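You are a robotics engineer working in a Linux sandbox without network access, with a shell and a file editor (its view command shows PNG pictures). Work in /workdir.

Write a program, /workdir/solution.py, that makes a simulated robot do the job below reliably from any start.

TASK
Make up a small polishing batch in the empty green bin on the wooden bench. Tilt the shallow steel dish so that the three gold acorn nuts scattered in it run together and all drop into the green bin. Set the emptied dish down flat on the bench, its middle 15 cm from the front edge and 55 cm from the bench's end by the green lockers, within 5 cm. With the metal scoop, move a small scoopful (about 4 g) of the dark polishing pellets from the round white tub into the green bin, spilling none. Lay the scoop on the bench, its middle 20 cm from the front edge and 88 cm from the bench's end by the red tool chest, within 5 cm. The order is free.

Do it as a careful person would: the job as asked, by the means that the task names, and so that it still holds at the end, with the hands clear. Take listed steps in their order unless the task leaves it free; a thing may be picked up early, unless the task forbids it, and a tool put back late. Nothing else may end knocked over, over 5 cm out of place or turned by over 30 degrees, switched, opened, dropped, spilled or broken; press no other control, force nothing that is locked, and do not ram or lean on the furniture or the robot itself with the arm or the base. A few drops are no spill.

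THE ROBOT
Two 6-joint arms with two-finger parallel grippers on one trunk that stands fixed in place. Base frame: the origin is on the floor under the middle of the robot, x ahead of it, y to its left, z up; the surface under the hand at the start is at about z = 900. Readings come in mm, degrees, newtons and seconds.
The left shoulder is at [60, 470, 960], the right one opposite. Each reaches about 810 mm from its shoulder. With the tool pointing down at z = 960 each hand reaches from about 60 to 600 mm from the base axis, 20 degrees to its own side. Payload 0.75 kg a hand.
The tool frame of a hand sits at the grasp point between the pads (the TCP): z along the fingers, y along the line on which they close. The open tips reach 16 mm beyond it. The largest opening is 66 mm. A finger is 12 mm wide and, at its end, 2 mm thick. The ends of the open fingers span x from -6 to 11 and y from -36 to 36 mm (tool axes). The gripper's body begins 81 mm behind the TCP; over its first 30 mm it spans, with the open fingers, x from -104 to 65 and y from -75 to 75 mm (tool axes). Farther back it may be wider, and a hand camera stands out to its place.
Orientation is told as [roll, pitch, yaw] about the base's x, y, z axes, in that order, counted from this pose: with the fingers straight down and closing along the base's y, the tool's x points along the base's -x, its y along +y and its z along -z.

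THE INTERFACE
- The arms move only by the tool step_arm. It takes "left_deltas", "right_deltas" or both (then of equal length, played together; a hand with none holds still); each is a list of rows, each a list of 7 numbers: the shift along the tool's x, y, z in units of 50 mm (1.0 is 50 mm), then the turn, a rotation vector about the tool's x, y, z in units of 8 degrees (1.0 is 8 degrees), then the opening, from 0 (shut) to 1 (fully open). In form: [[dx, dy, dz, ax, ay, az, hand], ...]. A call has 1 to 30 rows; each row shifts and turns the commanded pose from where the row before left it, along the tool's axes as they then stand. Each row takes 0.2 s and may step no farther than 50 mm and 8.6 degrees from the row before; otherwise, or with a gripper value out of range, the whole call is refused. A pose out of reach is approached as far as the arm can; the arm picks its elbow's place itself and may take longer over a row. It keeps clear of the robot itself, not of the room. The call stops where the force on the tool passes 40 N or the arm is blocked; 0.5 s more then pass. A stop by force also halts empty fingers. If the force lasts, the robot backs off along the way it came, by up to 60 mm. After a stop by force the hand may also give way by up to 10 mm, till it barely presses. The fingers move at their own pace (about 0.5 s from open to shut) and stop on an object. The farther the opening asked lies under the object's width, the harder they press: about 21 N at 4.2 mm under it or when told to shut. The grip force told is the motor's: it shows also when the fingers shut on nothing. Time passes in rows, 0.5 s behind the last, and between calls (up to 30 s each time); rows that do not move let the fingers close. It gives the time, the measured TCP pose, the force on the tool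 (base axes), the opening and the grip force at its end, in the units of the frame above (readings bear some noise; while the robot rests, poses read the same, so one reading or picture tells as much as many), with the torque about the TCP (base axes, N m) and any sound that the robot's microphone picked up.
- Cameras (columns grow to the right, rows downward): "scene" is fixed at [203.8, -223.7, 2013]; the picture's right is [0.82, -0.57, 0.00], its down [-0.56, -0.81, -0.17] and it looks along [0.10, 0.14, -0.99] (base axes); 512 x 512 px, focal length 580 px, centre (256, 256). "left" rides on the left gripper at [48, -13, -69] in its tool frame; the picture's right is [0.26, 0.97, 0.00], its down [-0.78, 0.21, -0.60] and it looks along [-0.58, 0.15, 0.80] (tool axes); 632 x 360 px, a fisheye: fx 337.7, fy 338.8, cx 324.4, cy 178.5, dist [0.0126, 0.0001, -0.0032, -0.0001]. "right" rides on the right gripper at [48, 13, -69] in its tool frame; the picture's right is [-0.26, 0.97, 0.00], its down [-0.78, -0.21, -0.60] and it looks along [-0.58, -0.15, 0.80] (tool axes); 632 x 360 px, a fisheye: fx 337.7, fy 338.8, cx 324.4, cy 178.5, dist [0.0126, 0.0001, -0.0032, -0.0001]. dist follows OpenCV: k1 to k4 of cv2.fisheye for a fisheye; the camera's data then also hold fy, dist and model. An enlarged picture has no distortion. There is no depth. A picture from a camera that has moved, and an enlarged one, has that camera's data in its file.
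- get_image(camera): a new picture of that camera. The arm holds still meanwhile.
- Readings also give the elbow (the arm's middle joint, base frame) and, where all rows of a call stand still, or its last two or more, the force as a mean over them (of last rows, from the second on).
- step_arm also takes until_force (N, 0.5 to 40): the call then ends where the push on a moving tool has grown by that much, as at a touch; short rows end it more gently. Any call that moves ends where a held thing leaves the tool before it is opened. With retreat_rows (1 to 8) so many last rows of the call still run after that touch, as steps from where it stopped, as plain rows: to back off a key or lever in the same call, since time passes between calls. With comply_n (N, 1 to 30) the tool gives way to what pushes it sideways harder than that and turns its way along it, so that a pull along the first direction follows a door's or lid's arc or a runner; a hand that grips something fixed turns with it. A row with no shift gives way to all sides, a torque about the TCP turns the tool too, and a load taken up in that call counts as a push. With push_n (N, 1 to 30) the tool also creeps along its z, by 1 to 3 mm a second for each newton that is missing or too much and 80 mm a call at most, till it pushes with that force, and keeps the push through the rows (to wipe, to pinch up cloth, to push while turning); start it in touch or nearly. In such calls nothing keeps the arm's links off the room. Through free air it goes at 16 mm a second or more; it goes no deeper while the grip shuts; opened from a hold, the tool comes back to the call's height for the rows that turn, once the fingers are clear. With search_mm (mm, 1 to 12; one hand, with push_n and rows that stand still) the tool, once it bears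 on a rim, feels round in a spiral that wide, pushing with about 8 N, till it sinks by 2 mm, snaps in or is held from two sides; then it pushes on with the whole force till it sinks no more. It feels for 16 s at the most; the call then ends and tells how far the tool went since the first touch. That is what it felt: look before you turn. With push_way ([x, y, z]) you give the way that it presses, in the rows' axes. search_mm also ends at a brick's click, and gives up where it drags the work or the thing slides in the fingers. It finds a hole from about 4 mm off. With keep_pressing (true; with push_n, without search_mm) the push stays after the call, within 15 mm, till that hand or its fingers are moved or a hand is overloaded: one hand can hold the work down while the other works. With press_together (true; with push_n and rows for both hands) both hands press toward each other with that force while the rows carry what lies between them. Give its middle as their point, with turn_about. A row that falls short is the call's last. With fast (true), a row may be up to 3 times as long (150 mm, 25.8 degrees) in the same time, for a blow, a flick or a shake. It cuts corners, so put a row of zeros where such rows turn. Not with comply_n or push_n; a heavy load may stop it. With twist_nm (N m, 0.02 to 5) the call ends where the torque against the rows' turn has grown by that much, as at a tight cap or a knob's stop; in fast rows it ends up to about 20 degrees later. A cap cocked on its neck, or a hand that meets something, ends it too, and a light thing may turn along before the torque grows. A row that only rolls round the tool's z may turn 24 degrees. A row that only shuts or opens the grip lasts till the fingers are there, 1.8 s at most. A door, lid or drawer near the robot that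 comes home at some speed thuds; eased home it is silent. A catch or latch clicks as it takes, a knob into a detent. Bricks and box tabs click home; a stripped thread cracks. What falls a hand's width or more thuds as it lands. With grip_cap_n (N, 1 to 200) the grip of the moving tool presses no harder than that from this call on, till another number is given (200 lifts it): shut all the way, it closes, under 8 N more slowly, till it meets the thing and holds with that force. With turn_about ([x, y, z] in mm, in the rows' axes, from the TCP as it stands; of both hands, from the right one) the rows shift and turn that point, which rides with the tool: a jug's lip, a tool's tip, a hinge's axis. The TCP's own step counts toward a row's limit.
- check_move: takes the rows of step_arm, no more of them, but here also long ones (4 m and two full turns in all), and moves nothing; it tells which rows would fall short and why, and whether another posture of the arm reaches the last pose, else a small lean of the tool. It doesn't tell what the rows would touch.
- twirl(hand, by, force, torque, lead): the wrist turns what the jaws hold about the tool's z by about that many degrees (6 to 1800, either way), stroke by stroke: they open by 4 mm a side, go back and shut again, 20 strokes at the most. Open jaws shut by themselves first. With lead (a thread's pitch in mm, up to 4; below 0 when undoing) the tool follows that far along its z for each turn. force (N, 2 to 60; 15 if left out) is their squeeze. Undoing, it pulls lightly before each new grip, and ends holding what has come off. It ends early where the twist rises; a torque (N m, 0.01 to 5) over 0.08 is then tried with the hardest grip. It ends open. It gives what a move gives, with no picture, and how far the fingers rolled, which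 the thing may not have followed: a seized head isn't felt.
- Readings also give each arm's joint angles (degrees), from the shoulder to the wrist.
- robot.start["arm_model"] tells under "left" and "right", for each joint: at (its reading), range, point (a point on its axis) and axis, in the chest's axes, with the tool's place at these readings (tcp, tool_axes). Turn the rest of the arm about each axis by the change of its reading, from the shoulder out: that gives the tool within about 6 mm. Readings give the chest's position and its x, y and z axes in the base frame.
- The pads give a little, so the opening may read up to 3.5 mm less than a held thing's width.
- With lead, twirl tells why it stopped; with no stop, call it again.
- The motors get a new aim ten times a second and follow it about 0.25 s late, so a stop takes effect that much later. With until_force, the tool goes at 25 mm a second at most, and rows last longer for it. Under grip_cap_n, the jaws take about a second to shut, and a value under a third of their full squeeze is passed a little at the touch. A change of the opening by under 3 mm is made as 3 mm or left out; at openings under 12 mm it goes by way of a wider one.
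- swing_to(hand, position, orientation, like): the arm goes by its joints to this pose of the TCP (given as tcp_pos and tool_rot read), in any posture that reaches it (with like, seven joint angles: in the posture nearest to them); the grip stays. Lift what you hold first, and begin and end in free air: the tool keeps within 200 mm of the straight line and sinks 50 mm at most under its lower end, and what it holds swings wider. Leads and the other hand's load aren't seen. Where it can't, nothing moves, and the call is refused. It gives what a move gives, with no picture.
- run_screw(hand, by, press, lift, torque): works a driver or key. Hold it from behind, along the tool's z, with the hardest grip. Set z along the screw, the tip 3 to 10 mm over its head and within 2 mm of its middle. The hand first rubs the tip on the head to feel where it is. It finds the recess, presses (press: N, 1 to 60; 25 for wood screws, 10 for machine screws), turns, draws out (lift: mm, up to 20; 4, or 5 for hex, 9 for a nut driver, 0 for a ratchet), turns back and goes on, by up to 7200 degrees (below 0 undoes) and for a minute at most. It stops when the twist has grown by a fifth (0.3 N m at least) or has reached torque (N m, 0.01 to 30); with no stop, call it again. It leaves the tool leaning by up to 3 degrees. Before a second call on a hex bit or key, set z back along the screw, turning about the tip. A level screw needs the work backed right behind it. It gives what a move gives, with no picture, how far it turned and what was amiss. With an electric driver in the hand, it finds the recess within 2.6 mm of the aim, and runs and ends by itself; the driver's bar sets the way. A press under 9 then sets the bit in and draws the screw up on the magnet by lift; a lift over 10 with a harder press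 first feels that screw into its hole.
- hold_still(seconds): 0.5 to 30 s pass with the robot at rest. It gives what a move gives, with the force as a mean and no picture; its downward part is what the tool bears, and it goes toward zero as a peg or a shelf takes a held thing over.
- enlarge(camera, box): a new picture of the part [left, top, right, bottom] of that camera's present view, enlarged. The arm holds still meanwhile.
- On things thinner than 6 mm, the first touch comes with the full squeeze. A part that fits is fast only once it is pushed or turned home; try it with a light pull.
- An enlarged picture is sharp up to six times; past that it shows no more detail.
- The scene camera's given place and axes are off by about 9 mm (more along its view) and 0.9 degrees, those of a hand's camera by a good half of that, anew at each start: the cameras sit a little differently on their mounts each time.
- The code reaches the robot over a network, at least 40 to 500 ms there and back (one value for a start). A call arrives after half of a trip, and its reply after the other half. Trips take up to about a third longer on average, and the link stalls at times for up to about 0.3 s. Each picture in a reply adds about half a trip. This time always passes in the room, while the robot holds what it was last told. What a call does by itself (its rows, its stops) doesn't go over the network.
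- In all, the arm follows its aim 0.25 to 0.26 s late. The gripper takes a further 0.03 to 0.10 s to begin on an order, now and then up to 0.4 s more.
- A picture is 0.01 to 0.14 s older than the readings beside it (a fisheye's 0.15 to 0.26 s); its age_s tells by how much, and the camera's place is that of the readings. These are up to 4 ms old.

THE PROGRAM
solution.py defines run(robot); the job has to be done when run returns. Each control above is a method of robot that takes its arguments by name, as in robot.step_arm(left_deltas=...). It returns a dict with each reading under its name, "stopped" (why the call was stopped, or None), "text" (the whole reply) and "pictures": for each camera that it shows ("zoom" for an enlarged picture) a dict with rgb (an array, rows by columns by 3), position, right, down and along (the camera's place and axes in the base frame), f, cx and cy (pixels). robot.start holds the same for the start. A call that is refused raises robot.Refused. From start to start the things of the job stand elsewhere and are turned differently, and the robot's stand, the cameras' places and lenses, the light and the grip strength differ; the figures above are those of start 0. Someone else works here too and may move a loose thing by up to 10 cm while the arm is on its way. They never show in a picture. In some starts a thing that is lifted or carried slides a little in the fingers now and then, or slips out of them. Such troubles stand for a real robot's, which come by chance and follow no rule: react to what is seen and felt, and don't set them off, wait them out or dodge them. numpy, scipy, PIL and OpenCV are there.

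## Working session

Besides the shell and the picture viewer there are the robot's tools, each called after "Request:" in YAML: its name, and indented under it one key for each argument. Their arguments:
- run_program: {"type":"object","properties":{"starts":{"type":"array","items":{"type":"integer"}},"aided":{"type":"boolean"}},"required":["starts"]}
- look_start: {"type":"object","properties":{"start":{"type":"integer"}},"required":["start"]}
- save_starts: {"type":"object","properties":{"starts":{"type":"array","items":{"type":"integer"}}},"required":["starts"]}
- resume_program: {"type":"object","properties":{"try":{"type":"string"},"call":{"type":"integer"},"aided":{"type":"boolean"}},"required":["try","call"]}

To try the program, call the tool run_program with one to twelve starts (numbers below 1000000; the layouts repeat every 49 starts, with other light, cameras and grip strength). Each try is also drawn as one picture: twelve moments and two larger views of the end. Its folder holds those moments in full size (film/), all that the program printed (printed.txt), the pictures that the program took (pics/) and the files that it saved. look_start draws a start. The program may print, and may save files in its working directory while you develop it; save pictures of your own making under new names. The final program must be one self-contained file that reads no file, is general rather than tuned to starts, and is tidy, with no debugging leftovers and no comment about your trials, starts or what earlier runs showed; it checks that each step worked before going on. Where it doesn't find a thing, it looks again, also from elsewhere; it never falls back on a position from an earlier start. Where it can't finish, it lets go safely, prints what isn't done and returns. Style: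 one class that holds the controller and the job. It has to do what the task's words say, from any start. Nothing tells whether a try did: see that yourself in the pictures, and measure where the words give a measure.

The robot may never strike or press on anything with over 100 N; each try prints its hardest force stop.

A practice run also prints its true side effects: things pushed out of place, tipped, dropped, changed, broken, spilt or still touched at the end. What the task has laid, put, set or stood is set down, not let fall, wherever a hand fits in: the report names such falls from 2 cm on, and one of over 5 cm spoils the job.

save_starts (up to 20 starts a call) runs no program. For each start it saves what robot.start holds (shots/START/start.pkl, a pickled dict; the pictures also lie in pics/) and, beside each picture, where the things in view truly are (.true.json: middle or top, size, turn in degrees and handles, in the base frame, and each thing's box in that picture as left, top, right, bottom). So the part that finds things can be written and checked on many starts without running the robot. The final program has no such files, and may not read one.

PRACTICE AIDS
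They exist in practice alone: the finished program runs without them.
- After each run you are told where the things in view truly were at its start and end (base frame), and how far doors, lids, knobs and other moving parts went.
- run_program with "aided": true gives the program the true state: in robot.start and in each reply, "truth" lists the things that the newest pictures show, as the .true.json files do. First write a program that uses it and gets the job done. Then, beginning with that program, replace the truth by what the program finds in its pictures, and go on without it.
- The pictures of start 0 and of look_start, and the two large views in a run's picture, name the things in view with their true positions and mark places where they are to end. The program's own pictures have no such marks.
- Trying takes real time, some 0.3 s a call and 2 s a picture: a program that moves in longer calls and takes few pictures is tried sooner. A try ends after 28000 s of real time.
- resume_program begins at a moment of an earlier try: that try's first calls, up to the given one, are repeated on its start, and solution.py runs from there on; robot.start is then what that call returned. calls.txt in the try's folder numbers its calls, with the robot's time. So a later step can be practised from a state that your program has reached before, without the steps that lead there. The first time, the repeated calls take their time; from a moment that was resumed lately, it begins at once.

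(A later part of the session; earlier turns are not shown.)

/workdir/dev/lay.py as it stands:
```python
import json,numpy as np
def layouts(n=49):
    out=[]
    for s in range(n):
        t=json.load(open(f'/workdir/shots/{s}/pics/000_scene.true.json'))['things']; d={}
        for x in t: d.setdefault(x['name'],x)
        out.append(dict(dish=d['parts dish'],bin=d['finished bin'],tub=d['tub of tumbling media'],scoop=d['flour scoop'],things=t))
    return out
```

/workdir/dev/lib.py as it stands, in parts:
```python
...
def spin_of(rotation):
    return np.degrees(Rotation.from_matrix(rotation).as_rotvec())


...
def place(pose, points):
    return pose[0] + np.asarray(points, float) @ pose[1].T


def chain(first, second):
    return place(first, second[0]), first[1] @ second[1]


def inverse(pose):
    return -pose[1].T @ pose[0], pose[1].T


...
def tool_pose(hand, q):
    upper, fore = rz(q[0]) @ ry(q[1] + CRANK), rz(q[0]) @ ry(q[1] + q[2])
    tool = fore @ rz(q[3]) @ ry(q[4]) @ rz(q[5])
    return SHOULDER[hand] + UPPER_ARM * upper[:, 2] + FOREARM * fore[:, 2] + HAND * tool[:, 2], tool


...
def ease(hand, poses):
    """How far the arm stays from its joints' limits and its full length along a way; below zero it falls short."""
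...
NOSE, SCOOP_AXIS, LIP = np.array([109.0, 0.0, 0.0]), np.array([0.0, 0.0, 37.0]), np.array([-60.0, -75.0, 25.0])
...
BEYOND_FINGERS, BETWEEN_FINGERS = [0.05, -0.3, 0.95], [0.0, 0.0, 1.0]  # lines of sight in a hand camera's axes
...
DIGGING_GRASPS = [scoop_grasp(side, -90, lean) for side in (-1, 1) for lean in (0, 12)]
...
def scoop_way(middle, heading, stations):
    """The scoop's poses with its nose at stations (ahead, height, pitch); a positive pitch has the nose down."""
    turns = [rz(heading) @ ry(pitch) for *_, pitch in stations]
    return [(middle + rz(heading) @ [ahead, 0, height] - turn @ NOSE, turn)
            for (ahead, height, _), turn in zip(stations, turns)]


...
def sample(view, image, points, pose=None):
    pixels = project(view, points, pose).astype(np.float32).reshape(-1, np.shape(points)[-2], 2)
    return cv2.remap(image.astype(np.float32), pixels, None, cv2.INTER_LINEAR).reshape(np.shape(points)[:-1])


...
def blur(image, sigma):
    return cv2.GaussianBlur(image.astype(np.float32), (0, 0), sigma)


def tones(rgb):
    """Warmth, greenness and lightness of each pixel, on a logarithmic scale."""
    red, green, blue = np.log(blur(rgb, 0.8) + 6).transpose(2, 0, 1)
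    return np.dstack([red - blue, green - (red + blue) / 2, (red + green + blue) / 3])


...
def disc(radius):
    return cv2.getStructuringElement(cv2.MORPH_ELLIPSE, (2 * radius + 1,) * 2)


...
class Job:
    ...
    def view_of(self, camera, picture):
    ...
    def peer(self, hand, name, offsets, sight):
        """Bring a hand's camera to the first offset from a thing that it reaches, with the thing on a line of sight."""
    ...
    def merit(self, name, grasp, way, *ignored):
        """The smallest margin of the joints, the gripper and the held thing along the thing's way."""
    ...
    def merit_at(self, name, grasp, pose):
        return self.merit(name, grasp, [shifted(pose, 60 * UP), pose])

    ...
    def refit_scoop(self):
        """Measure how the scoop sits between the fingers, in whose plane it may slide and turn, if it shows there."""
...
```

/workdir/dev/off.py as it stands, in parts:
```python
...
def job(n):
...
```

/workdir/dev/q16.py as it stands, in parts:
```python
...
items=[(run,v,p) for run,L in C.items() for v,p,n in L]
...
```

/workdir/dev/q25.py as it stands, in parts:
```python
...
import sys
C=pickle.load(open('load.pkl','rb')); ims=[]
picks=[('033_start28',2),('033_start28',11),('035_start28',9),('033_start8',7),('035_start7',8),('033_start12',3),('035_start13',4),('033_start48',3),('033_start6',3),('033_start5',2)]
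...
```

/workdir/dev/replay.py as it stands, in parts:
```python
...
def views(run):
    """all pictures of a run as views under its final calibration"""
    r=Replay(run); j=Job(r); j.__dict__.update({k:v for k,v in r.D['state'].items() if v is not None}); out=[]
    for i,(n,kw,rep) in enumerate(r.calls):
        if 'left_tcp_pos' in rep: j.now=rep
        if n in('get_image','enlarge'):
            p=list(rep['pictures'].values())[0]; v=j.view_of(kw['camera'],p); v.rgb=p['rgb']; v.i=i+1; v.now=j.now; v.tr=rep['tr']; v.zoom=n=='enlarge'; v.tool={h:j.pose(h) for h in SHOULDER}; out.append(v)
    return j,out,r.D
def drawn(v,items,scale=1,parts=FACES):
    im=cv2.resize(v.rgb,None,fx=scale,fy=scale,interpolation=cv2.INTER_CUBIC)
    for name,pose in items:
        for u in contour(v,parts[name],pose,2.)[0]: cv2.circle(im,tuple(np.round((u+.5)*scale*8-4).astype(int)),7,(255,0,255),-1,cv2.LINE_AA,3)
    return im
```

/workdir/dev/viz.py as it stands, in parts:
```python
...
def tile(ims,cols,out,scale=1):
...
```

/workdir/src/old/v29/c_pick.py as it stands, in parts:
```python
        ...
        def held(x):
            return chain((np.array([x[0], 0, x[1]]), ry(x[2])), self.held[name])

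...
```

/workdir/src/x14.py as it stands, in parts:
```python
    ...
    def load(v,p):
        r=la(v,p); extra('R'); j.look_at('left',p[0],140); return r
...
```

View /workdir/dev/m.png

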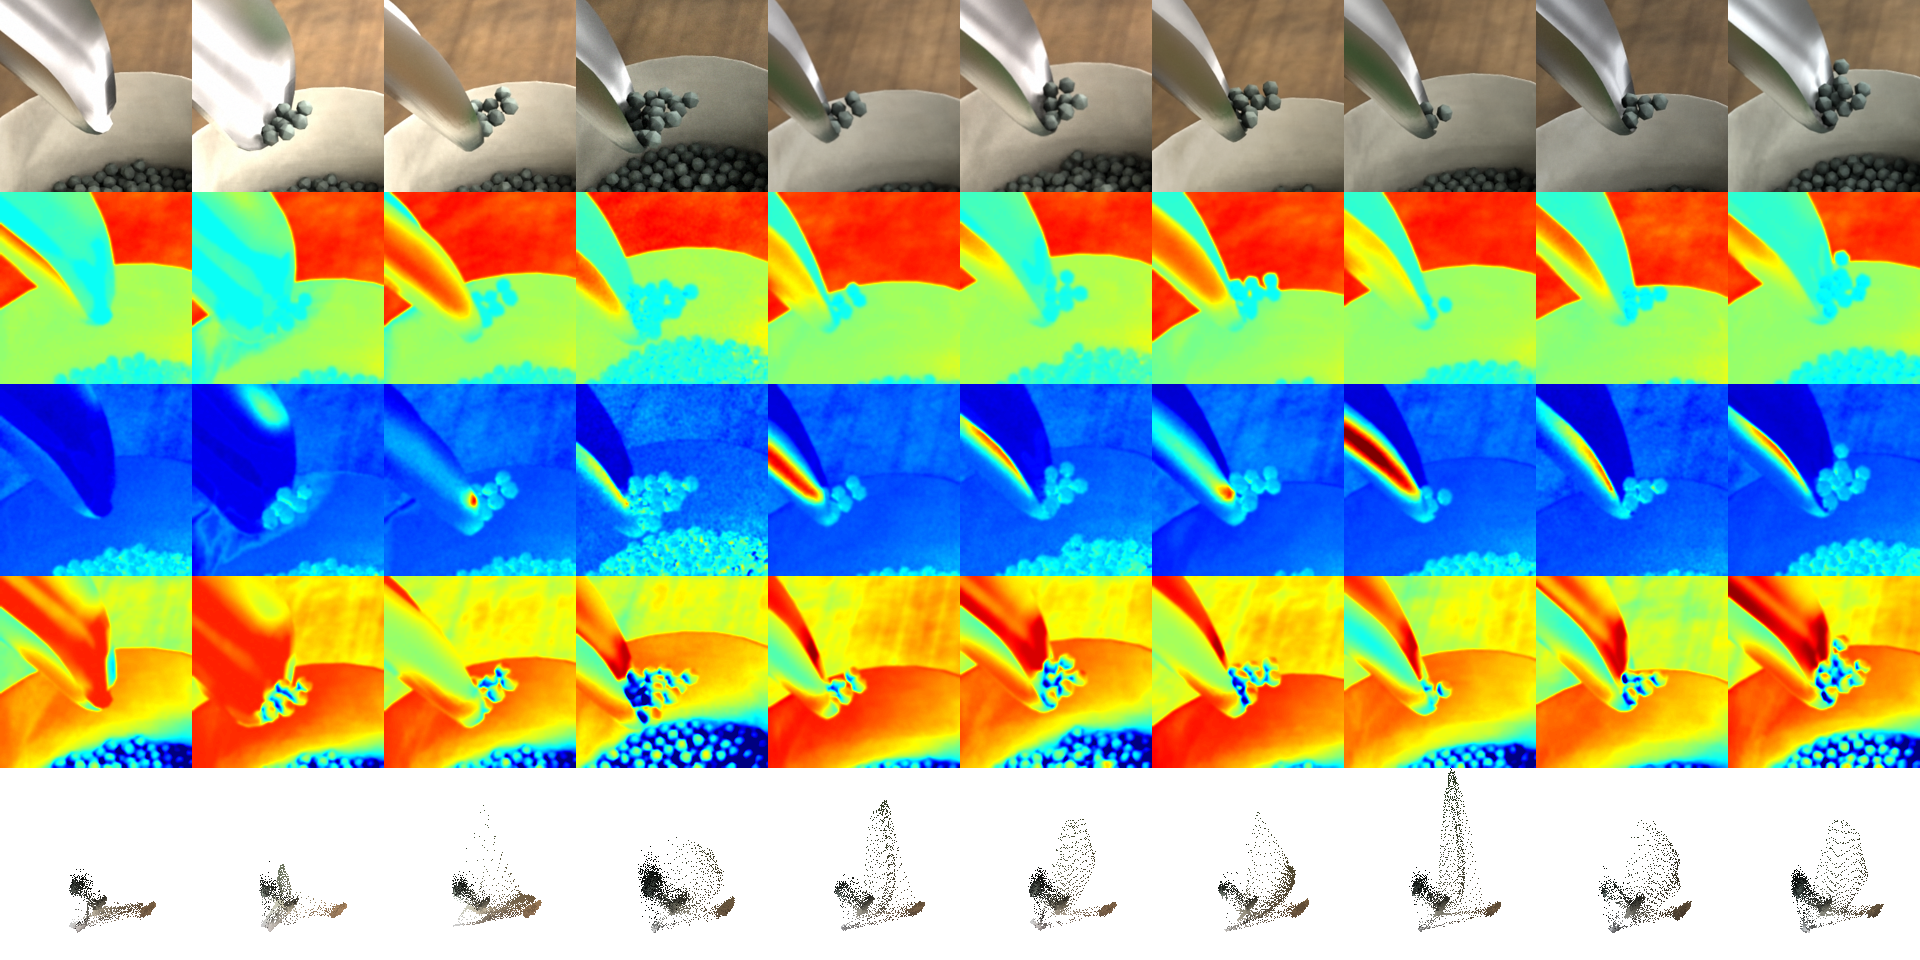

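```bash
cd /workdir/dev; cat off.py; cat > p8.py <<'E'
from off import *
for n in range(49):
    j=job(n); out=[]
    for g in (DIGGING_GRASPS[0],DIGGING_GRASPS[2]):
        out.append([int(j.merit('scoop',g,scoop_way(j.things['tub'][0],h,[(5,140,55)]),'tub')) for h in (130,140,150,160,170,185)])
    s=j.things['scoop']; pick=[j.merit_at('scoop',g,s) for g in DIGGING_GRASPS]
    print(n,j.things['tub'][0][:2].astype(int),int(np.argmax(np.minimum(pick,12))),*out)
E
python3 p8.py
```

```text
from lib import *
import pickle, json
from lay import layouts
np.set_printoptions(precision=1, suppress=True, linewidth=220)
L=layouts()
class Still:
    class Refused(Exception): pass
    def __init__(s,n): s.start=pickle.load(open(f'/workdir/shots/{n}/start.pkl','rb'))
    def get_image(s,camera): return s.start
def job(n):
    j=Job(Still(n)); l=L[n]
    for k in('tub','bin','dish','scoop'):
        t=l[k]; yaw=t['yaw']
        if k=='bin': yaw+=90
        if k=='scoop': yaw=bearing(np.array(t['centre'])-t['handles'][0])
        j.things[k]=(np.array([*t['centre'][:2],900.]),rz(yaw))
    j.front=round((l['dish']['centre'][0]-140)/50)*50+30. if False else None
    tops=[t for t in l['things'] if t['name']=='main bench top']
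    if tops: top=tops[0]; j.front=top['top'][0]-400; j.ends=dict(left=top['top'][1]+1050,right=top['top'][1]-1050)
    else: j.front=l['dish']['centre'][0]-140; j.ends=dict(left=l['dish']['centre'][1]+650,right=l['dish']['centre'][1]-1450)
    j.map_clutter()
    # the arms stand in the start picture: keep only clutter at the back
    v,room=j.clutter; r,c=np.mgrid[:512,:512]; g=landing(v.pose,rays(v,np.dstack([c,r])))
    taken=(room==0)&(g[...,0]>j.front+245)
    j.clutter=v,cv2.distanceTransform(1-taken.astype(np.uint8),cv2.DIST_L2,3)*1113/v.focal[0]
    return j
0 [ 330 -127] 0 [2, 11, 21, 30, 39, 53] [4, 13, 22, 32, 41, 55]
1 [ 483 -163] 0 [-139, -121, -103, 14, 31, 47] [-107, 9, 27, 43, 52, 43]
2 [ 456 -106] 2 [-163, -146, -127, -109, 8, 32] [-132, -114, 3, 20, 35, 50]
3 [ 329 -144] 0 [5, 14, 22, 31, 40, 54] [6, 15, 24, 33, 42, 54]
4 [ 339 -138] 0 [4, 13, 22, 31, 41, 54] [6, 15, 24, 33, 43, 54]
5 [ 400 -109] 0 [-134, -118, -100, 17, 34, 53] [-104, 12, 25, 35, 45, 51]
6 [479 -96] 0 [-182, -164, -146, -127, -109, 14] [-151, -132, -114, 2, 17, 36]
7 [ 349 -127] 0 [-100, 12, 22, 31, 40, 54] [5, 15, 24, 33, 43, 54]
8 [ 431 -141] 0 [-126, -109, 8, 26, 43, 51] [4, 20, 30, 40, 50, 47]
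9 [ 448 -153] 0 [-126, -109, 8, 26, 43, 49] [4, 21, 32, 42, 52, 45]
10 [400 -97] 0 [-143, -127, -109, 8, 26, 50] [-113, 3, 21, 34, 44, 53]
11 [ 325 -194] 0 [10, 18, 27, 35, 44, 54] [10, 19, 27, 36, 46, 51]
12 [ 470 -190] 0 [-114, 3, 21, 38, 51, 44] [16, 27, 38, 47, 54, 40]
13 [ 380 -126] 0 [-113, 2, 19, 33, 42, 55] [6, 16, 26, 36, 45, 51]
14 [ 428 -210] 3 [16, 26, 35, 45, 54, 44] [19, 28, 38, 47, 54, 40]
15 [ 484 -127] 0 [-163, -145, -127, -109, 8, 32] [-132, -114, 3, 20, 35, 47]
16 [ 470 -190] 1 [-114, 3, 21, 38, 51, 44] [16, 27, 38, 47, 54, 40]
17 [ 382 -182] 0 [12, 21, 30, 39, 48, 49] [13, 23, 32, 41, 51, 46]
18 [417 -77] 0 [-166, -149, -131, -113, 4, 30] [-135, -117, 0, 17, 33, 51]
19 [ 404 -179] 1 [12, 21, 31, 40, 49, 48] [14, 24, 33, 43, 52, 45]
20 [ 431 -145] 0 [-123, -106, 11, 29, 46, 50] [6, 21, 31, 41, 51, 46]
21 [ 297 -134] 0 [2, 10, 19, 28, 36, 50] [3, 11, 20, 29, 38, 52]
22 [ 376 -187] 0 [12, 21, 30, 39, 48, 50] [14, 23, 32, 41, 51, 46]
23 [ 358 -150] 0 [6, 16, 25, 34, 43, 54] [8, 18, 27, 36, 46, 51]
24 [ 430 -153] 0 [-117, -100, 17, 35, 48, 49] [11, 22, 32, 42, 51, 45]
25 [ 433 -139] 0 [-128, -111, 6, 24, 41, 51] [1, 19, 30, 40, 50, 47]
26 [ 429 -151] 0 [-118, -101, 16, 34, 47, 50] [11, 21, 31, 41, 51, 46]
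27 [307 -92] 2 [-112, 1, 15, 24, 34, 48] [-101, 8, 17, 27, 36, 51]
28 [376 -79] 0 [-147, -131, -113, 3, 21, 47] [-118, -100, 17, 30, 41, 55]
29 [370 -77] 0 [-146, -130, -113, 4, 22, 48] [-117, -100, 17, 30, 40, 55]
30 [ 458 -190] 0 [-107, 9, 27, 43, 53, 44] [17, 27, 37, 47, 54, 41]
31 [ 341 -142] 0 [5, 14, 23, 32, 41, 55] [7, 16, 25, 34, 43, 53]
32 [ 390 -144] 0 [-104, 11, 26, 35, 45, 52] [9, 19, 29, 38, 48, 49]
33 [ 475 -123] 1 [-161, -143, -125, -107, 10, 34] [-130, -112, 5, 22, 37, 47]
34 [ 470 -140] 0 [-147, -129, -111, 6, 24, 47] [-116, 1, 19, 35, 50, 46]
35 [ 381 -198] 0 [14, 23, 31, 40, 49, 48] [15, 24, 33, 43, 52, 45]
36 [ 485 -145] 0 [-152, -134, -116, 2, 19, 42] [-120, -102, 14, 30, 45, 45]
37 [ 379 -190] 0 [13, 22, 30, 39, 48, 49] [14, 23, 32, 42, 51, 46]
38 [ 370 -190] 0 [12, 21, 30, 39, 48, 50] [14, 22, 31, 41, 50, 46]
39 [420 -90] 0 [-157, -140, -123, -104, 13, 38] [-127, -109, 8, 25, 41, 52]
40 [ 475 -151] 0 [-142, -124, -106, 11, 28, 48] [-111, 6, 23, 40, 51, 44]
41 [ 363 -100] 0 [-126, -110, 6, 24, 38, 53] [1, 12, 22, 32, 42, 55]
42 [ 470 -140] 0 [-147, -129, -111, 6, 24, 47] [-116, 1, 19, 35, 50, 46]
43 [413 -83] 0 [-159, -143, -125, -107, 10, 36] [-129, -111, 6, 23, 39, 53]
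44 [ 420 -140] 0 [-121, -104, 12, 30, 46, 51] [8, 20, 30, 40, 50, 47]
45 [ 337 -200] 0 [12, 20, 28, 37, 45, 52] [12, 20, 29, 38, 47, 49]
46 [ 413 -158] 0 [-105, 11, 28, 38, 48, 50] [12, 22, 31, 41, 51, 46]
47 [ 372 -183] 1 [12, 20, 29, 38, 47, 50] [13, 22, 31, 40, 50, 47]
48 [405 -88] 0 [-152, -135, -118, -100, 17, 43] [-122, -104, 12, 30, 43, 53]
```

```bash
cd /workdir/dev; cat > q26.py <<'E'
from replay import *
import sys
def mask_of(view,pose):
    steps = np.stack(np.meshgrid(*[np.arange(-40, 40, 0.5)] * 2), -1)
    grid = place(pose, [104, 0, 14]) + steps @ view.pose[1][:, :2].T
    warm, green = (blur(sample(view, view.tone[..., k], grid), 1.3) for k in (0, 1))
    wall = (warm < -0.3) & (steps[..., 1] > 10)
    cooler, greener = warm / np.median(warm[wall]) - 1, green - np.median(green[wall])
    pellets = (np.hypot((cooler - 0.4) / 0.28, (greener - 0.07) / 0.058) < 1) & (sample(view, view.rgb.max(2), grid) < 240)
    pellets &= np.linalg.norm(steps, axis=2) < 36
    return cv2.morphologyEx(pellets.astype(np.uint8), cv2.MORPH_OPEN, disc(4)),grid
C=pickle.load(open('load.pkl','rb')); ims=[]
for run,L in C.items():
  last=0
  for k,e in enumerate(L):
    if e[0]=='n': last=e[1]; continue
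    fin=k+1<len(L) and L[k+1][0]=='n'
    if not(fin or L[k-1][0]=='n'): continue
    _,v,pose,a=e; v.tone=tones(v.rgb)-v.wood; m,grid=mask_of(v,pose); del v.tone
    if not fin and m.sum()==0: continue
    im=np.uint8(np.dstack([sample(v,v.rgb[...,c],grid) for c in range(3)])); im=cv2.resize(im,(240,240)); M=cv2.resize(m,(240,240))
    cv2.drawContours(im,cv2.findContours(M,cv2.RETR_LIST,cv2.CHAIN_APPROX_NONE)[0],-1,(255,0,255),1)
    cv2.putText(im,'%s %d n%s'%(run[1:3]+run[8:],m.sum()/4,L[k+1][1]-last if fin else 'E'),(5,20),0,.65,(255,255,0),2); ims.append(im)
tile(ims,8,'m.png',1)
E
rm -f m.png; python3 q26.py
```

```text
(no output)
```

View /workdir/dev/m.png

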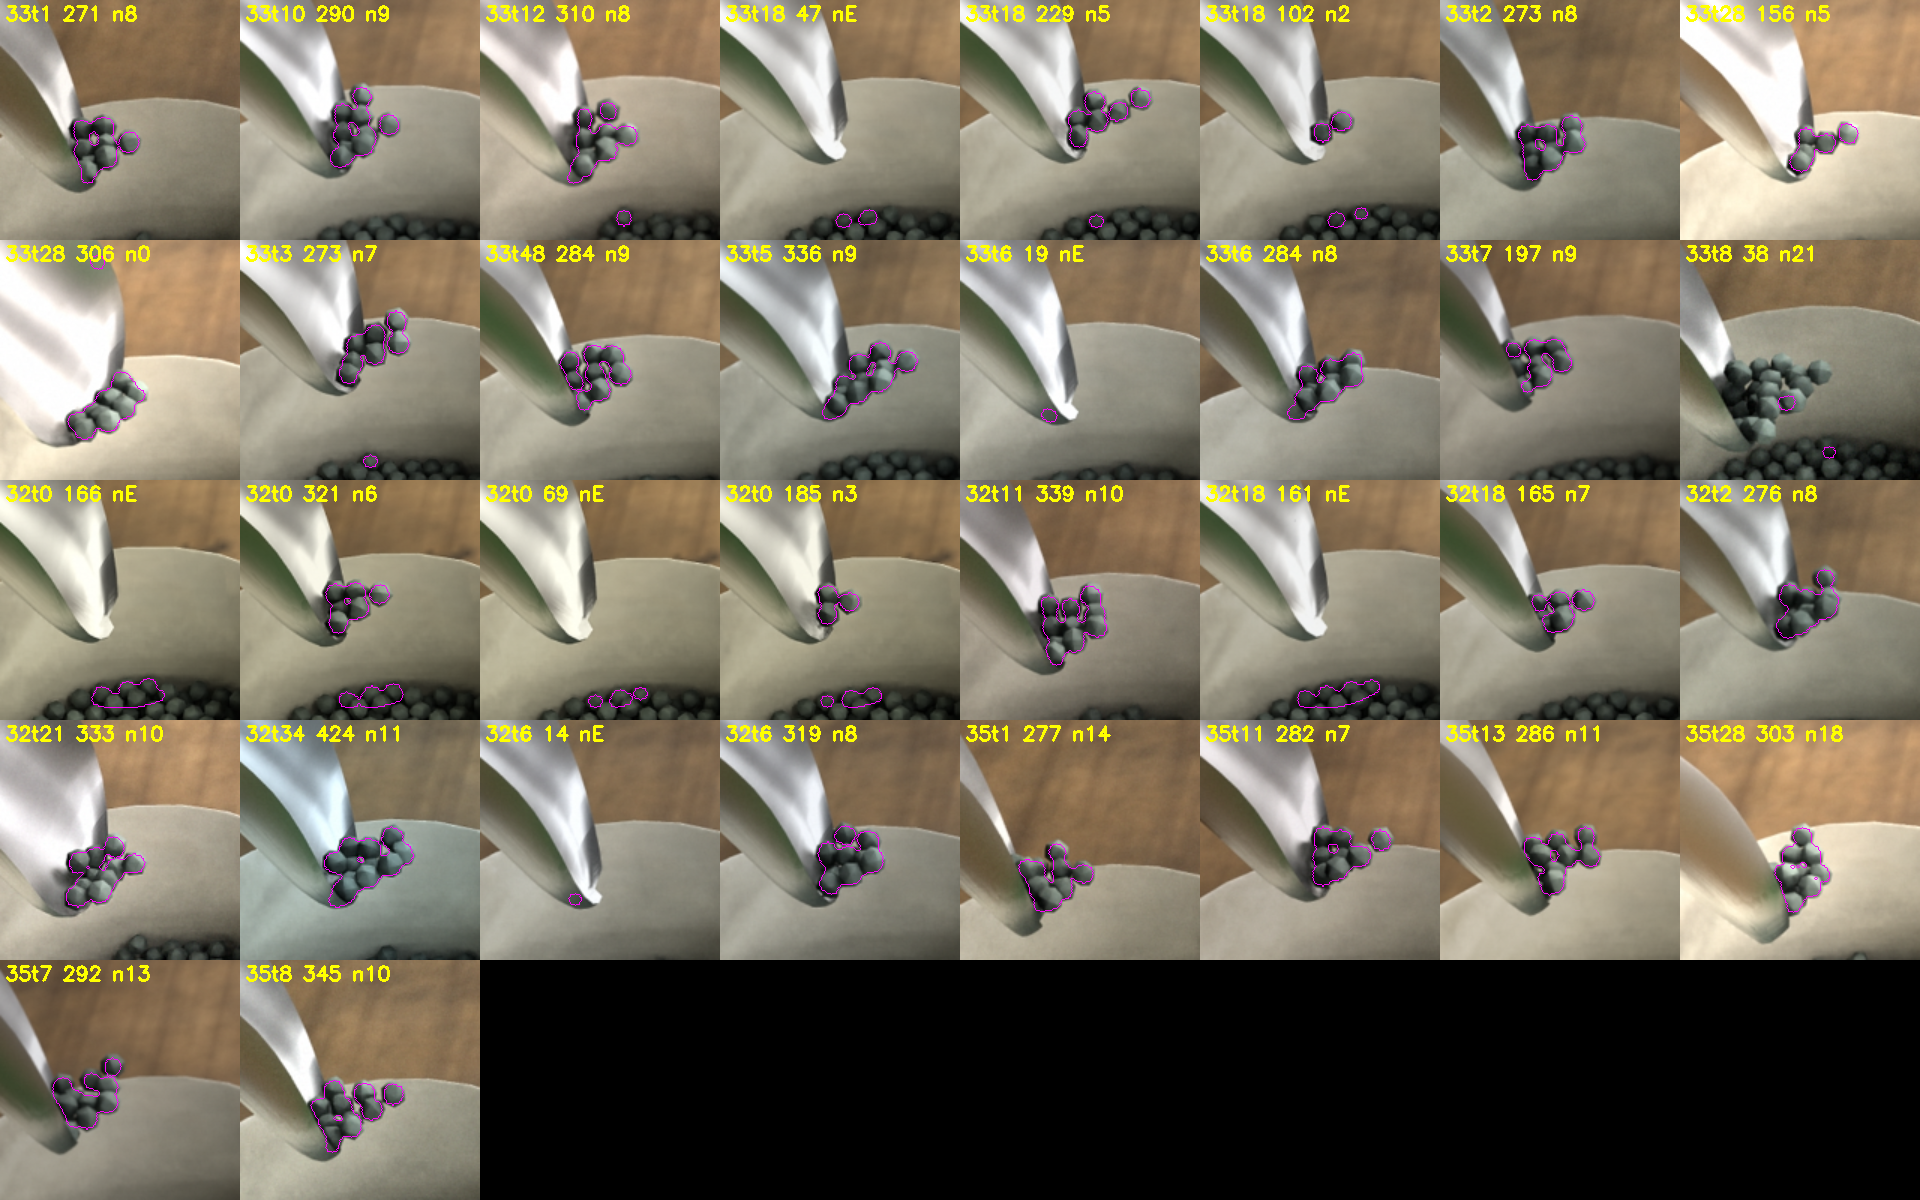

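```bash
cd /workdir/dev; cat > q27.py <<'E'
import sys,types,pickle,glob,os,numpy as np
from replay import *
ims=[]
for run in sorted(os.path.basename(p) for p in glob.glob('/workdir/runs/035*')):
    j,V,D=views(run)
    for m in D['marks']:
        if m[0]!='T': continue
        v=[v for v in V if v.i==m[1]+1][0]; j.now=v.now; j.held={'scoop':m[2]}; j.look=lambda c:v
        j.things={k:p for k,p in j.things.items() if k!='scoop'}
        t=[c[2]['tr']['flour scoop'][0] for c in D['calls'][:m[1]+1] if 'flour scoop' in c[2]['tr']][-1]
        p0=chain(j.pose('right'),m[2]); ok=j.refit_scoop(); p1=chain(j.pose('right'),j.held['scoop'])
        d=chain(inverse(p0),p1)
        print(run,ok,'err before',(np.array(t['centre'])-place(p0,[0,0,21]))@p0[1],'after',(np.array(t['centre'])-place(p1,[0,0,21]))@p1[1],'tilt',t['tilt'],round(np.degrees(np.arccos(p0[1][2,2]))),round(np.degrees(np.arccos(p1[1][2,2]))),'change',place(d,NOSE)-NOSE,spin_of(d[1]))
        ims+=[drawn(v,[('scoop',p1)])]
tile(ims,3,'m.png',1)
E
rm -f m.png; python3 q27.py; cat > p9.py <<'E'
from off import *
for n in range(0,49,2):
    j=job(n); j.wide['left']=j.view_of('left',j.robot.start['pictures']['left']); out=[]
    for off in ([-150,390,440],[-270,310,430],[-240,300,400],[-300,300,430]):
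        got=[]; j.swing=lambda g:got.append(g['left'])
        j.peer('left','tub',[off],BETWEEN_FINGERS); q=got[0]; out.append('%d %s'%(ease('left',[tool_pose('left',q)]),q.astype(int)))
    print(n,j.things['tub'][0][:2].astype(int),*out,sep=' | ')
E
python3 p9.py
```

```text
035_start1 True err before [-0.4 -0.2 -3.1] after [-0.4  0.1  3.5] tilt 2 6 18 change [-0.  -5.4 -6. ] [-12.2  -0.    0. ]
035_start11 True err before [-1.6  4.9 -0.1] after [-1.6  4.  -0. ] tilt 1 8 10 change [0.  0.2 0. ] [-1.9 -0.   0. ]
035_start13 True err before [-7.2 -2.1 -3.4] after [-7.2 -2.7 -3.2] tilt 1 2 4 change [-0.   1.3 -0.1] [ 2.3 -0.  -0. ]
035_start28 True err before [-6.1  3.3 -0.5] after [-6.1  5.3  5.8] tilt 10 8 15 change [ 0.  -5.1 -5.5] [-6.8  0.  -0. ]
035_start7 True err before [-2.5  3.6  5.3] after [-2.5  3.3  5.1] tilt 29 11 11 change [-0.   0.2  0.2] [-0.1 -0.   0. ]
035_start8 True err before [ 0.7  9.2 -1.7] after [0.7 9.5 1.6] tilt 4 8 13 change [ 0.  -2.1 -2.4] [-4.7  0.   0. ]
0 | [ 330 -127] | 10 [-35  -9  65 -45 113 -26] | 21 [-74  -8  62 -15 102 -50] | 27 [-68  -9  70 -19  96 -42] | 20 [-83  -7  59  -8 103 -56]
2 | [ 456 -106] | 27 [-47 -31 101  14  41 142] | 8 [-51   2  47 -21 115 -26] | 14 [-47   3  53 -23 109 -20] | 10 [-58   0  49 -16 113 -30]
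4 | [ 339 -138] | 30 [ -41  -42  114  -50   42 -110] | 18 [-103  -33  110   60   47  151] | 19 [-93 -34 117  57  34 150] | 24 [-112  -30  108   67   56  145]
6 | [479 -96] | 43 [-47 -25  91  21  55 122] | 49 [-87 -21  97  65  74  91] | 53 [-80 -20 101  63  65  87] | 43 [-94 -19  97  70  80  88]
8 | [ 431 -141] | 41 [-62 -27  96  34  53 116] | 14 [-57   2  48 -22 109 -36] | 20 [-53   3  54 -24 103 -31] | 15 [-64   1  48 -16 108 -41]
10 | [400 -97] | 45 [-65 -36 102  35  57 115] | 16 [-57  -8  61 -21 107 -36] | 22 [-52  -7  68 -24 101 -30] | 17 [-66  -9  61 -15 106 -42]
12 | [ 470 -190] | 41 [-28 -14  95 -68  53 -85] | 12 [ -63  -21  101  -10   24 -132] | 7 [ -58  -17  104  -32   19 -111] | 12 [ -72  -22  101   14   24 -155]
14 | [ 428 -210] | 34 [-37 -19  98 -64  46 -88] | 13 [ -74  -20  100   11   25 -153] | 5 [ -68  -18  103   -6   17 -136] | -1 [ -82  -20   99   32   28 -171]
16 | [ 470 -190] | 41 [-28 -14  95 -68  53 -85] | 12 [ -63  -21  101  -10   24 -132] | 7 [ -58  -17  104  -32   19 -111] | 12 [ -72  -22  101   14   24 -155]
18 | [417 -77] | 38 [-54 -38 104  23  50 130] | 13 [-52  -8  61 -22 110 -30] | 18 [-48  -7  67 -24 105 -23] | 14 [-61 -10  61 -16 109 -36]
20 | [ 431 -145] | 36 [-27 -28 106 -64  48 -98] | 0 [-76 -32 110  37  28 170] | -2 [-71  18  29  15 126  17] | 14 [-87 -30 109  54  36 155]
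22 | [ 376 -187] | 44 [-79 -25  97  49  56 107] | 43 [-105   -8   88   73   80   93] | 17 [-66   9  44 -17 106 -37] | 38 [-110   -4   85   76   85   93]
24 | [ 430 -153] | 36 [-62 -26  97  34  48 120] | 9 [-59   7  40 -19 114 -35] | 16 [-55   7  48 -22 107 -29] | 10 [-66   7  40 -14 113 -39]
26 | [ 429 -151] | 45 [-65 -24  93  37  57 110] | 16 [-57   2  48 -23 107 -39] | 22 [-53   3  55 -25 101 -34] | 17 [-64   2  48 -17 106 -44]
28 | [376 -79] | 51 [ -9 -39 112 -72  72 -87] | -5 [ -86  -46  116   31   38 -175] | 13 [ -71  -45  121    8   25 -154] | 3 [-102  -43  115   53   48  166]
30 | [ 458 -190] | 34 [-32 -18  98 -65  46 -92] | 7 [ -69  -22  102   14   22 -162] | 2 [ -63  -19  106   -5   14 -143] | -6 [-78 -22 102  37  27 176]
32 | [ 390 -144] | 48 [-74 -29  97  44  60 106] | 17 [-64  -1  53 -19 106 -42] | 23 [-59   0  60 -22 100 -35] | 17 [-71  -1  52 -13 106 -47]
34 | [ 470 -140] | 50 [-19 -18  98 -72  62 -81] | 15 [ -57  -29  107  -22   27 -120] | 12 [-51 -25 110 -43  24 -99] | 14 [ -67  -30  107    3   26 -144]
36 | [ 485 -145] | 53 [-18 -14  94 -72  65 -78] | 20 [ -52  -26  104  -34   32 -104] | 18 [-47 -22 107 -51  30 -88] | 16 [ -61  -28  105  -14   28 -122]
38 | [ 370 -190] | 29 [-43 -29 107 -57  41 -97] | -6 [-88 -26 104  39  32 176] | -7 [ -80  -24  109   32   21 -177] | 3 [-96 -23 102  52  39 166]
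40 | [ 475 -151] | 27 [-50 -23  96  19  39 137] | 50 [-86 -17  97  68  62 101] | 41 [-80 -16 101  68  53  96] | 55 [-93 -15  96  73  68  98]
42 | [ 470 -140] | 50 [-19 -18  98 -72  62 -81] | 16 [ -57  -29  107  -22   28 -120] | 12 [-51 -25 110 -43  24 -99] | 14 [ -67  -30  107    3   26 -144]
44 | [ 420 -140] | 46 [-23 -27 105 -69  58 -85] | 15 [ -71  -33  109    7   27 -150] | 8 [ -63  -30  114  -16   20 -127] | -2 [ -82  -33  109   32   31 -172]
46 | [ 413 -158] | 45 [-69 -25  94  40  57 108] | 16 [-61   3  47 -21 107 -41] | 22 [-56   3  54 -23 101 -35] | 16 [-68   3  46 -15 107 -45]
48 | [405 -88] | 38 [-59 -38 105  28  50 127] | 41 [-105  -26  104   73   82   94] | 52 [-97 -27 110  71  71  90] | 35 [-111  -23  102   76   88   93]
```

View /workdir/dev/m.png

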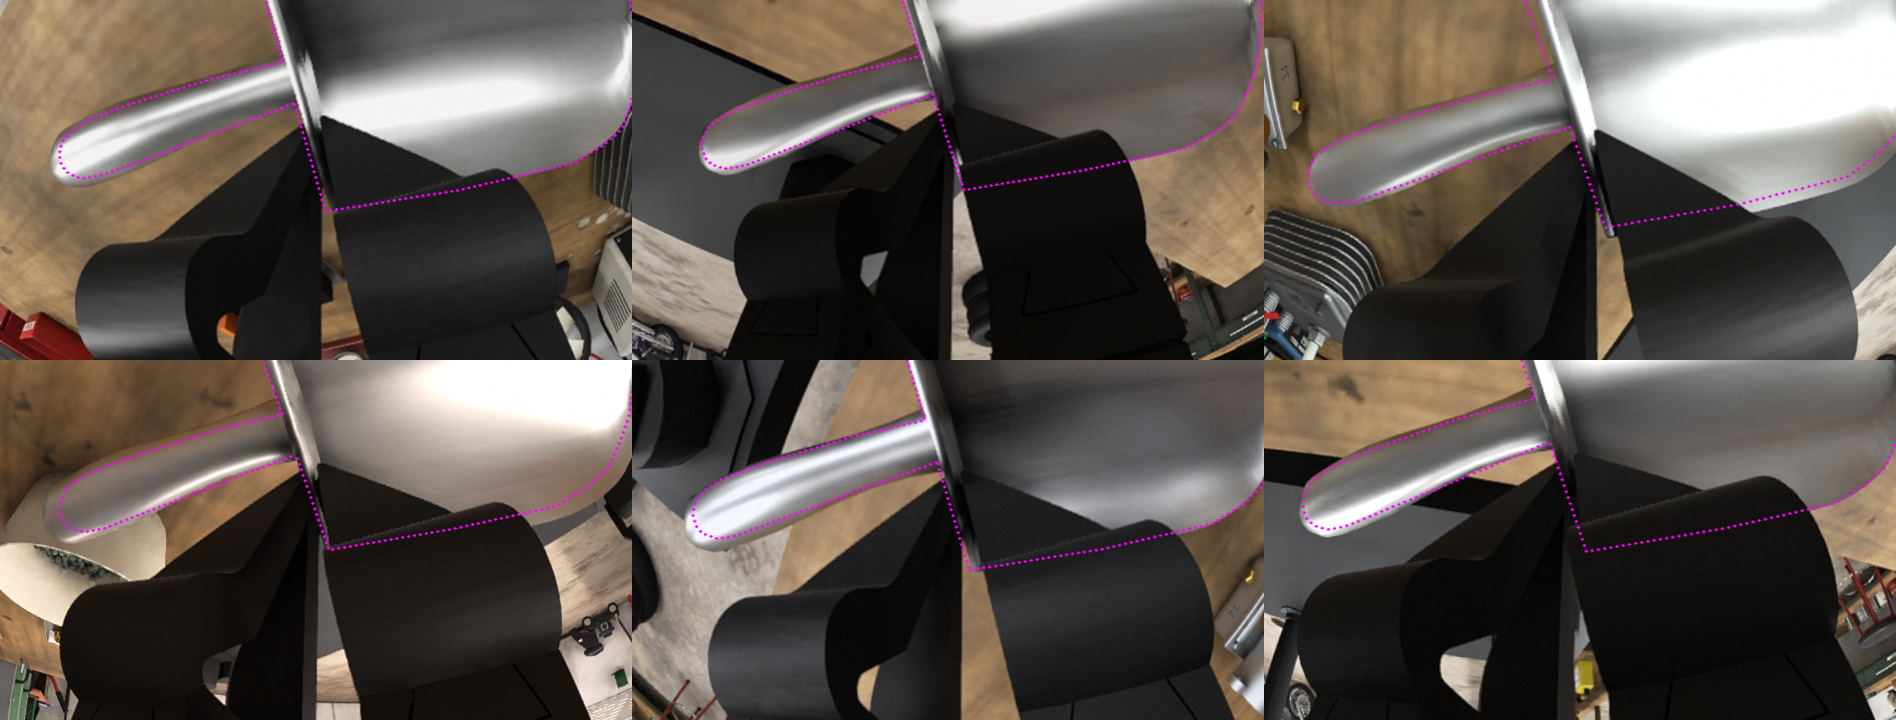

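```bash
cd /workdir/dev; cat > p9.py <<'E'
from off import *
for n in (0,1,2,6,11,12,14,15,18,21,27,28,45):
    j=job(n); j.things['tub']=(j.things['tub'][0],np.eye(3)); j.wide['left']=j.view_of('left',j.robot.start['pictures']['left']); out=[]
    for off in ([-150,390,440],[-260,305,420],[-230,300,390],[-210,340,430]):
        got=[]; j.swing=lambda g:got.append(g['left'])
        j.peer('left','tub',[off],BETWEEN_FINGERS); q=got[0]; out.append('%d %s'%(ease('left',[tool_pose('left',q)]),q.astype(int)))
    print(n,j.things['tub'][0][:2].astype(int),*out,sep=' | ')
for off in ([-150,390,440],[-120,430,400],[-260,305,420],[-230,300,390],[-210,340,430]):
    p,=scoop_way(np.zeros(3),185,[(5,140,55)]); d=(off-place(p,NOSE))@p[1]; print(off,d/np.linalg.norm(d)*100,np.degrees(np.arctan2(d[2],-d[1])).round(),np.linalg.norm(d).round())
E
python3 p9.py
```

```text
0 | [ 330 -127] | 40 [-34 -42 114 -59  52 -98] | 2 [-98 -36 113  49  40 167] | 1 [-88   7  48  23 122  13] | 17 [ -74  -42  114    3   30 -152]
1 | [ 483 -163] | 46 [-22 -15  95 -71  58 -82] | 13 [ -56  -23  104  -28   25 -114] | 11 [-50 -19 107 -52  23 -90] | 27 [-40 -21 101 -56  39 -91]
2 | [ 456 -106] | 54 [-12 -22 102 -73  69 -80] | 17 [ -53  -34  112  -30   29 -112] | 16 [-46 -31 116 -53  28 -90] | 35 [-32 -31 108 -59  47 -88]
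6 | [479 -96] | 51 [ -8 -19  98 -75  72 -78] | 22 [ -45  -33  111  -42   34 -100] | 8 [-63   9  46  20 115  36] | 40 [-26 -28 106 -63  52 -84]
11 | [ 325 -194] | 22 [ -55  -34  110  -43   34 -111] | 7 [-97 -24 105  52  36 162] | 9 [-89 -24 111  52  24 160] | 1 [ -81  -30  108   19   26 -168]
12 | [ 470 -190] | 41 [-28 -14  95 -68  53 -85] | 10 [ -62  -20  101  -15   22 -127] | 7 [ -56  -16  105  -42   19 -101] | 22 [-46 -19  99 -50  34 -97]
14 | [ 428 -210] | 33 [-37 -19  99 -63  45 -90] | 10 [ -72  -19  101   12   22 -155] | 2 [ -66  -17  105  -11   14 -133] | 15 [ -57  -21  101  -34   27 -113]
15 | [ 484 -127] | 53 [-15 -16  96 -73  65 -80] | 17 [ -50  -28  108  -37   29 -105] | 16 [-44 -24 111 -58  28 -84] | 33 [-32 -24 104 -60  45 -86]
18 | [417 -77] | 48 [ -6 -30 107 -75  75 -81] | 19 [ -59  -43  116  -17   31 -126] | 8 [-72   0  59  21 115  27] | 38 [-30 -40 114 -58  50 -91]
21 | [ 297 -134] | 31 [ -48  -46  115  -45   43 -111] | 12 [-109  -34  111   58   47  157] | 13 [-98 -35 119  56  34 156] | -7 [-90   6  39  22 131  17]
27 | [307 -92] | 48 [-23 -49 116 -63  62 -96] | 9 [-111  -42  116   57   51  160] | 5 [-96 -44 123  50  35 164] | 5 [ -83  -50  117   17   36 -164]
28 | [376 -79] | 49 [ -8 -38 111 -73  74 -84] | 9 [ -78  -45  117   17   32 -160] | 11 [ -64  -44  123  -12   23 -132] | 32 [ -42  -46  116  -45   44 -105]
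45 | [ 337 -200] | 23 [ -52  -32  108  -47   35 -107] | 3 [-94 -23 104  49  33 166] | 3 [-86 -23 110  47  22 166] | 9 [ -78  -29  107   12   25 -160]
[-150, 390, 440] [-35.5 -78.2  51.1] 33.0 513.0
[-120, 430, 400] [-32.7 -85.1  41.1] 26.0 516.0
[-260, 305, 420] [-20.3 -67.1  71.3] 47.0 487.0
[-230, 300, 390] [-20.2 -70.7  67.8] 44.0 451.0
[-210, 340, 430] [-27.9 -72.6  62.9] 41.0 492.0
```

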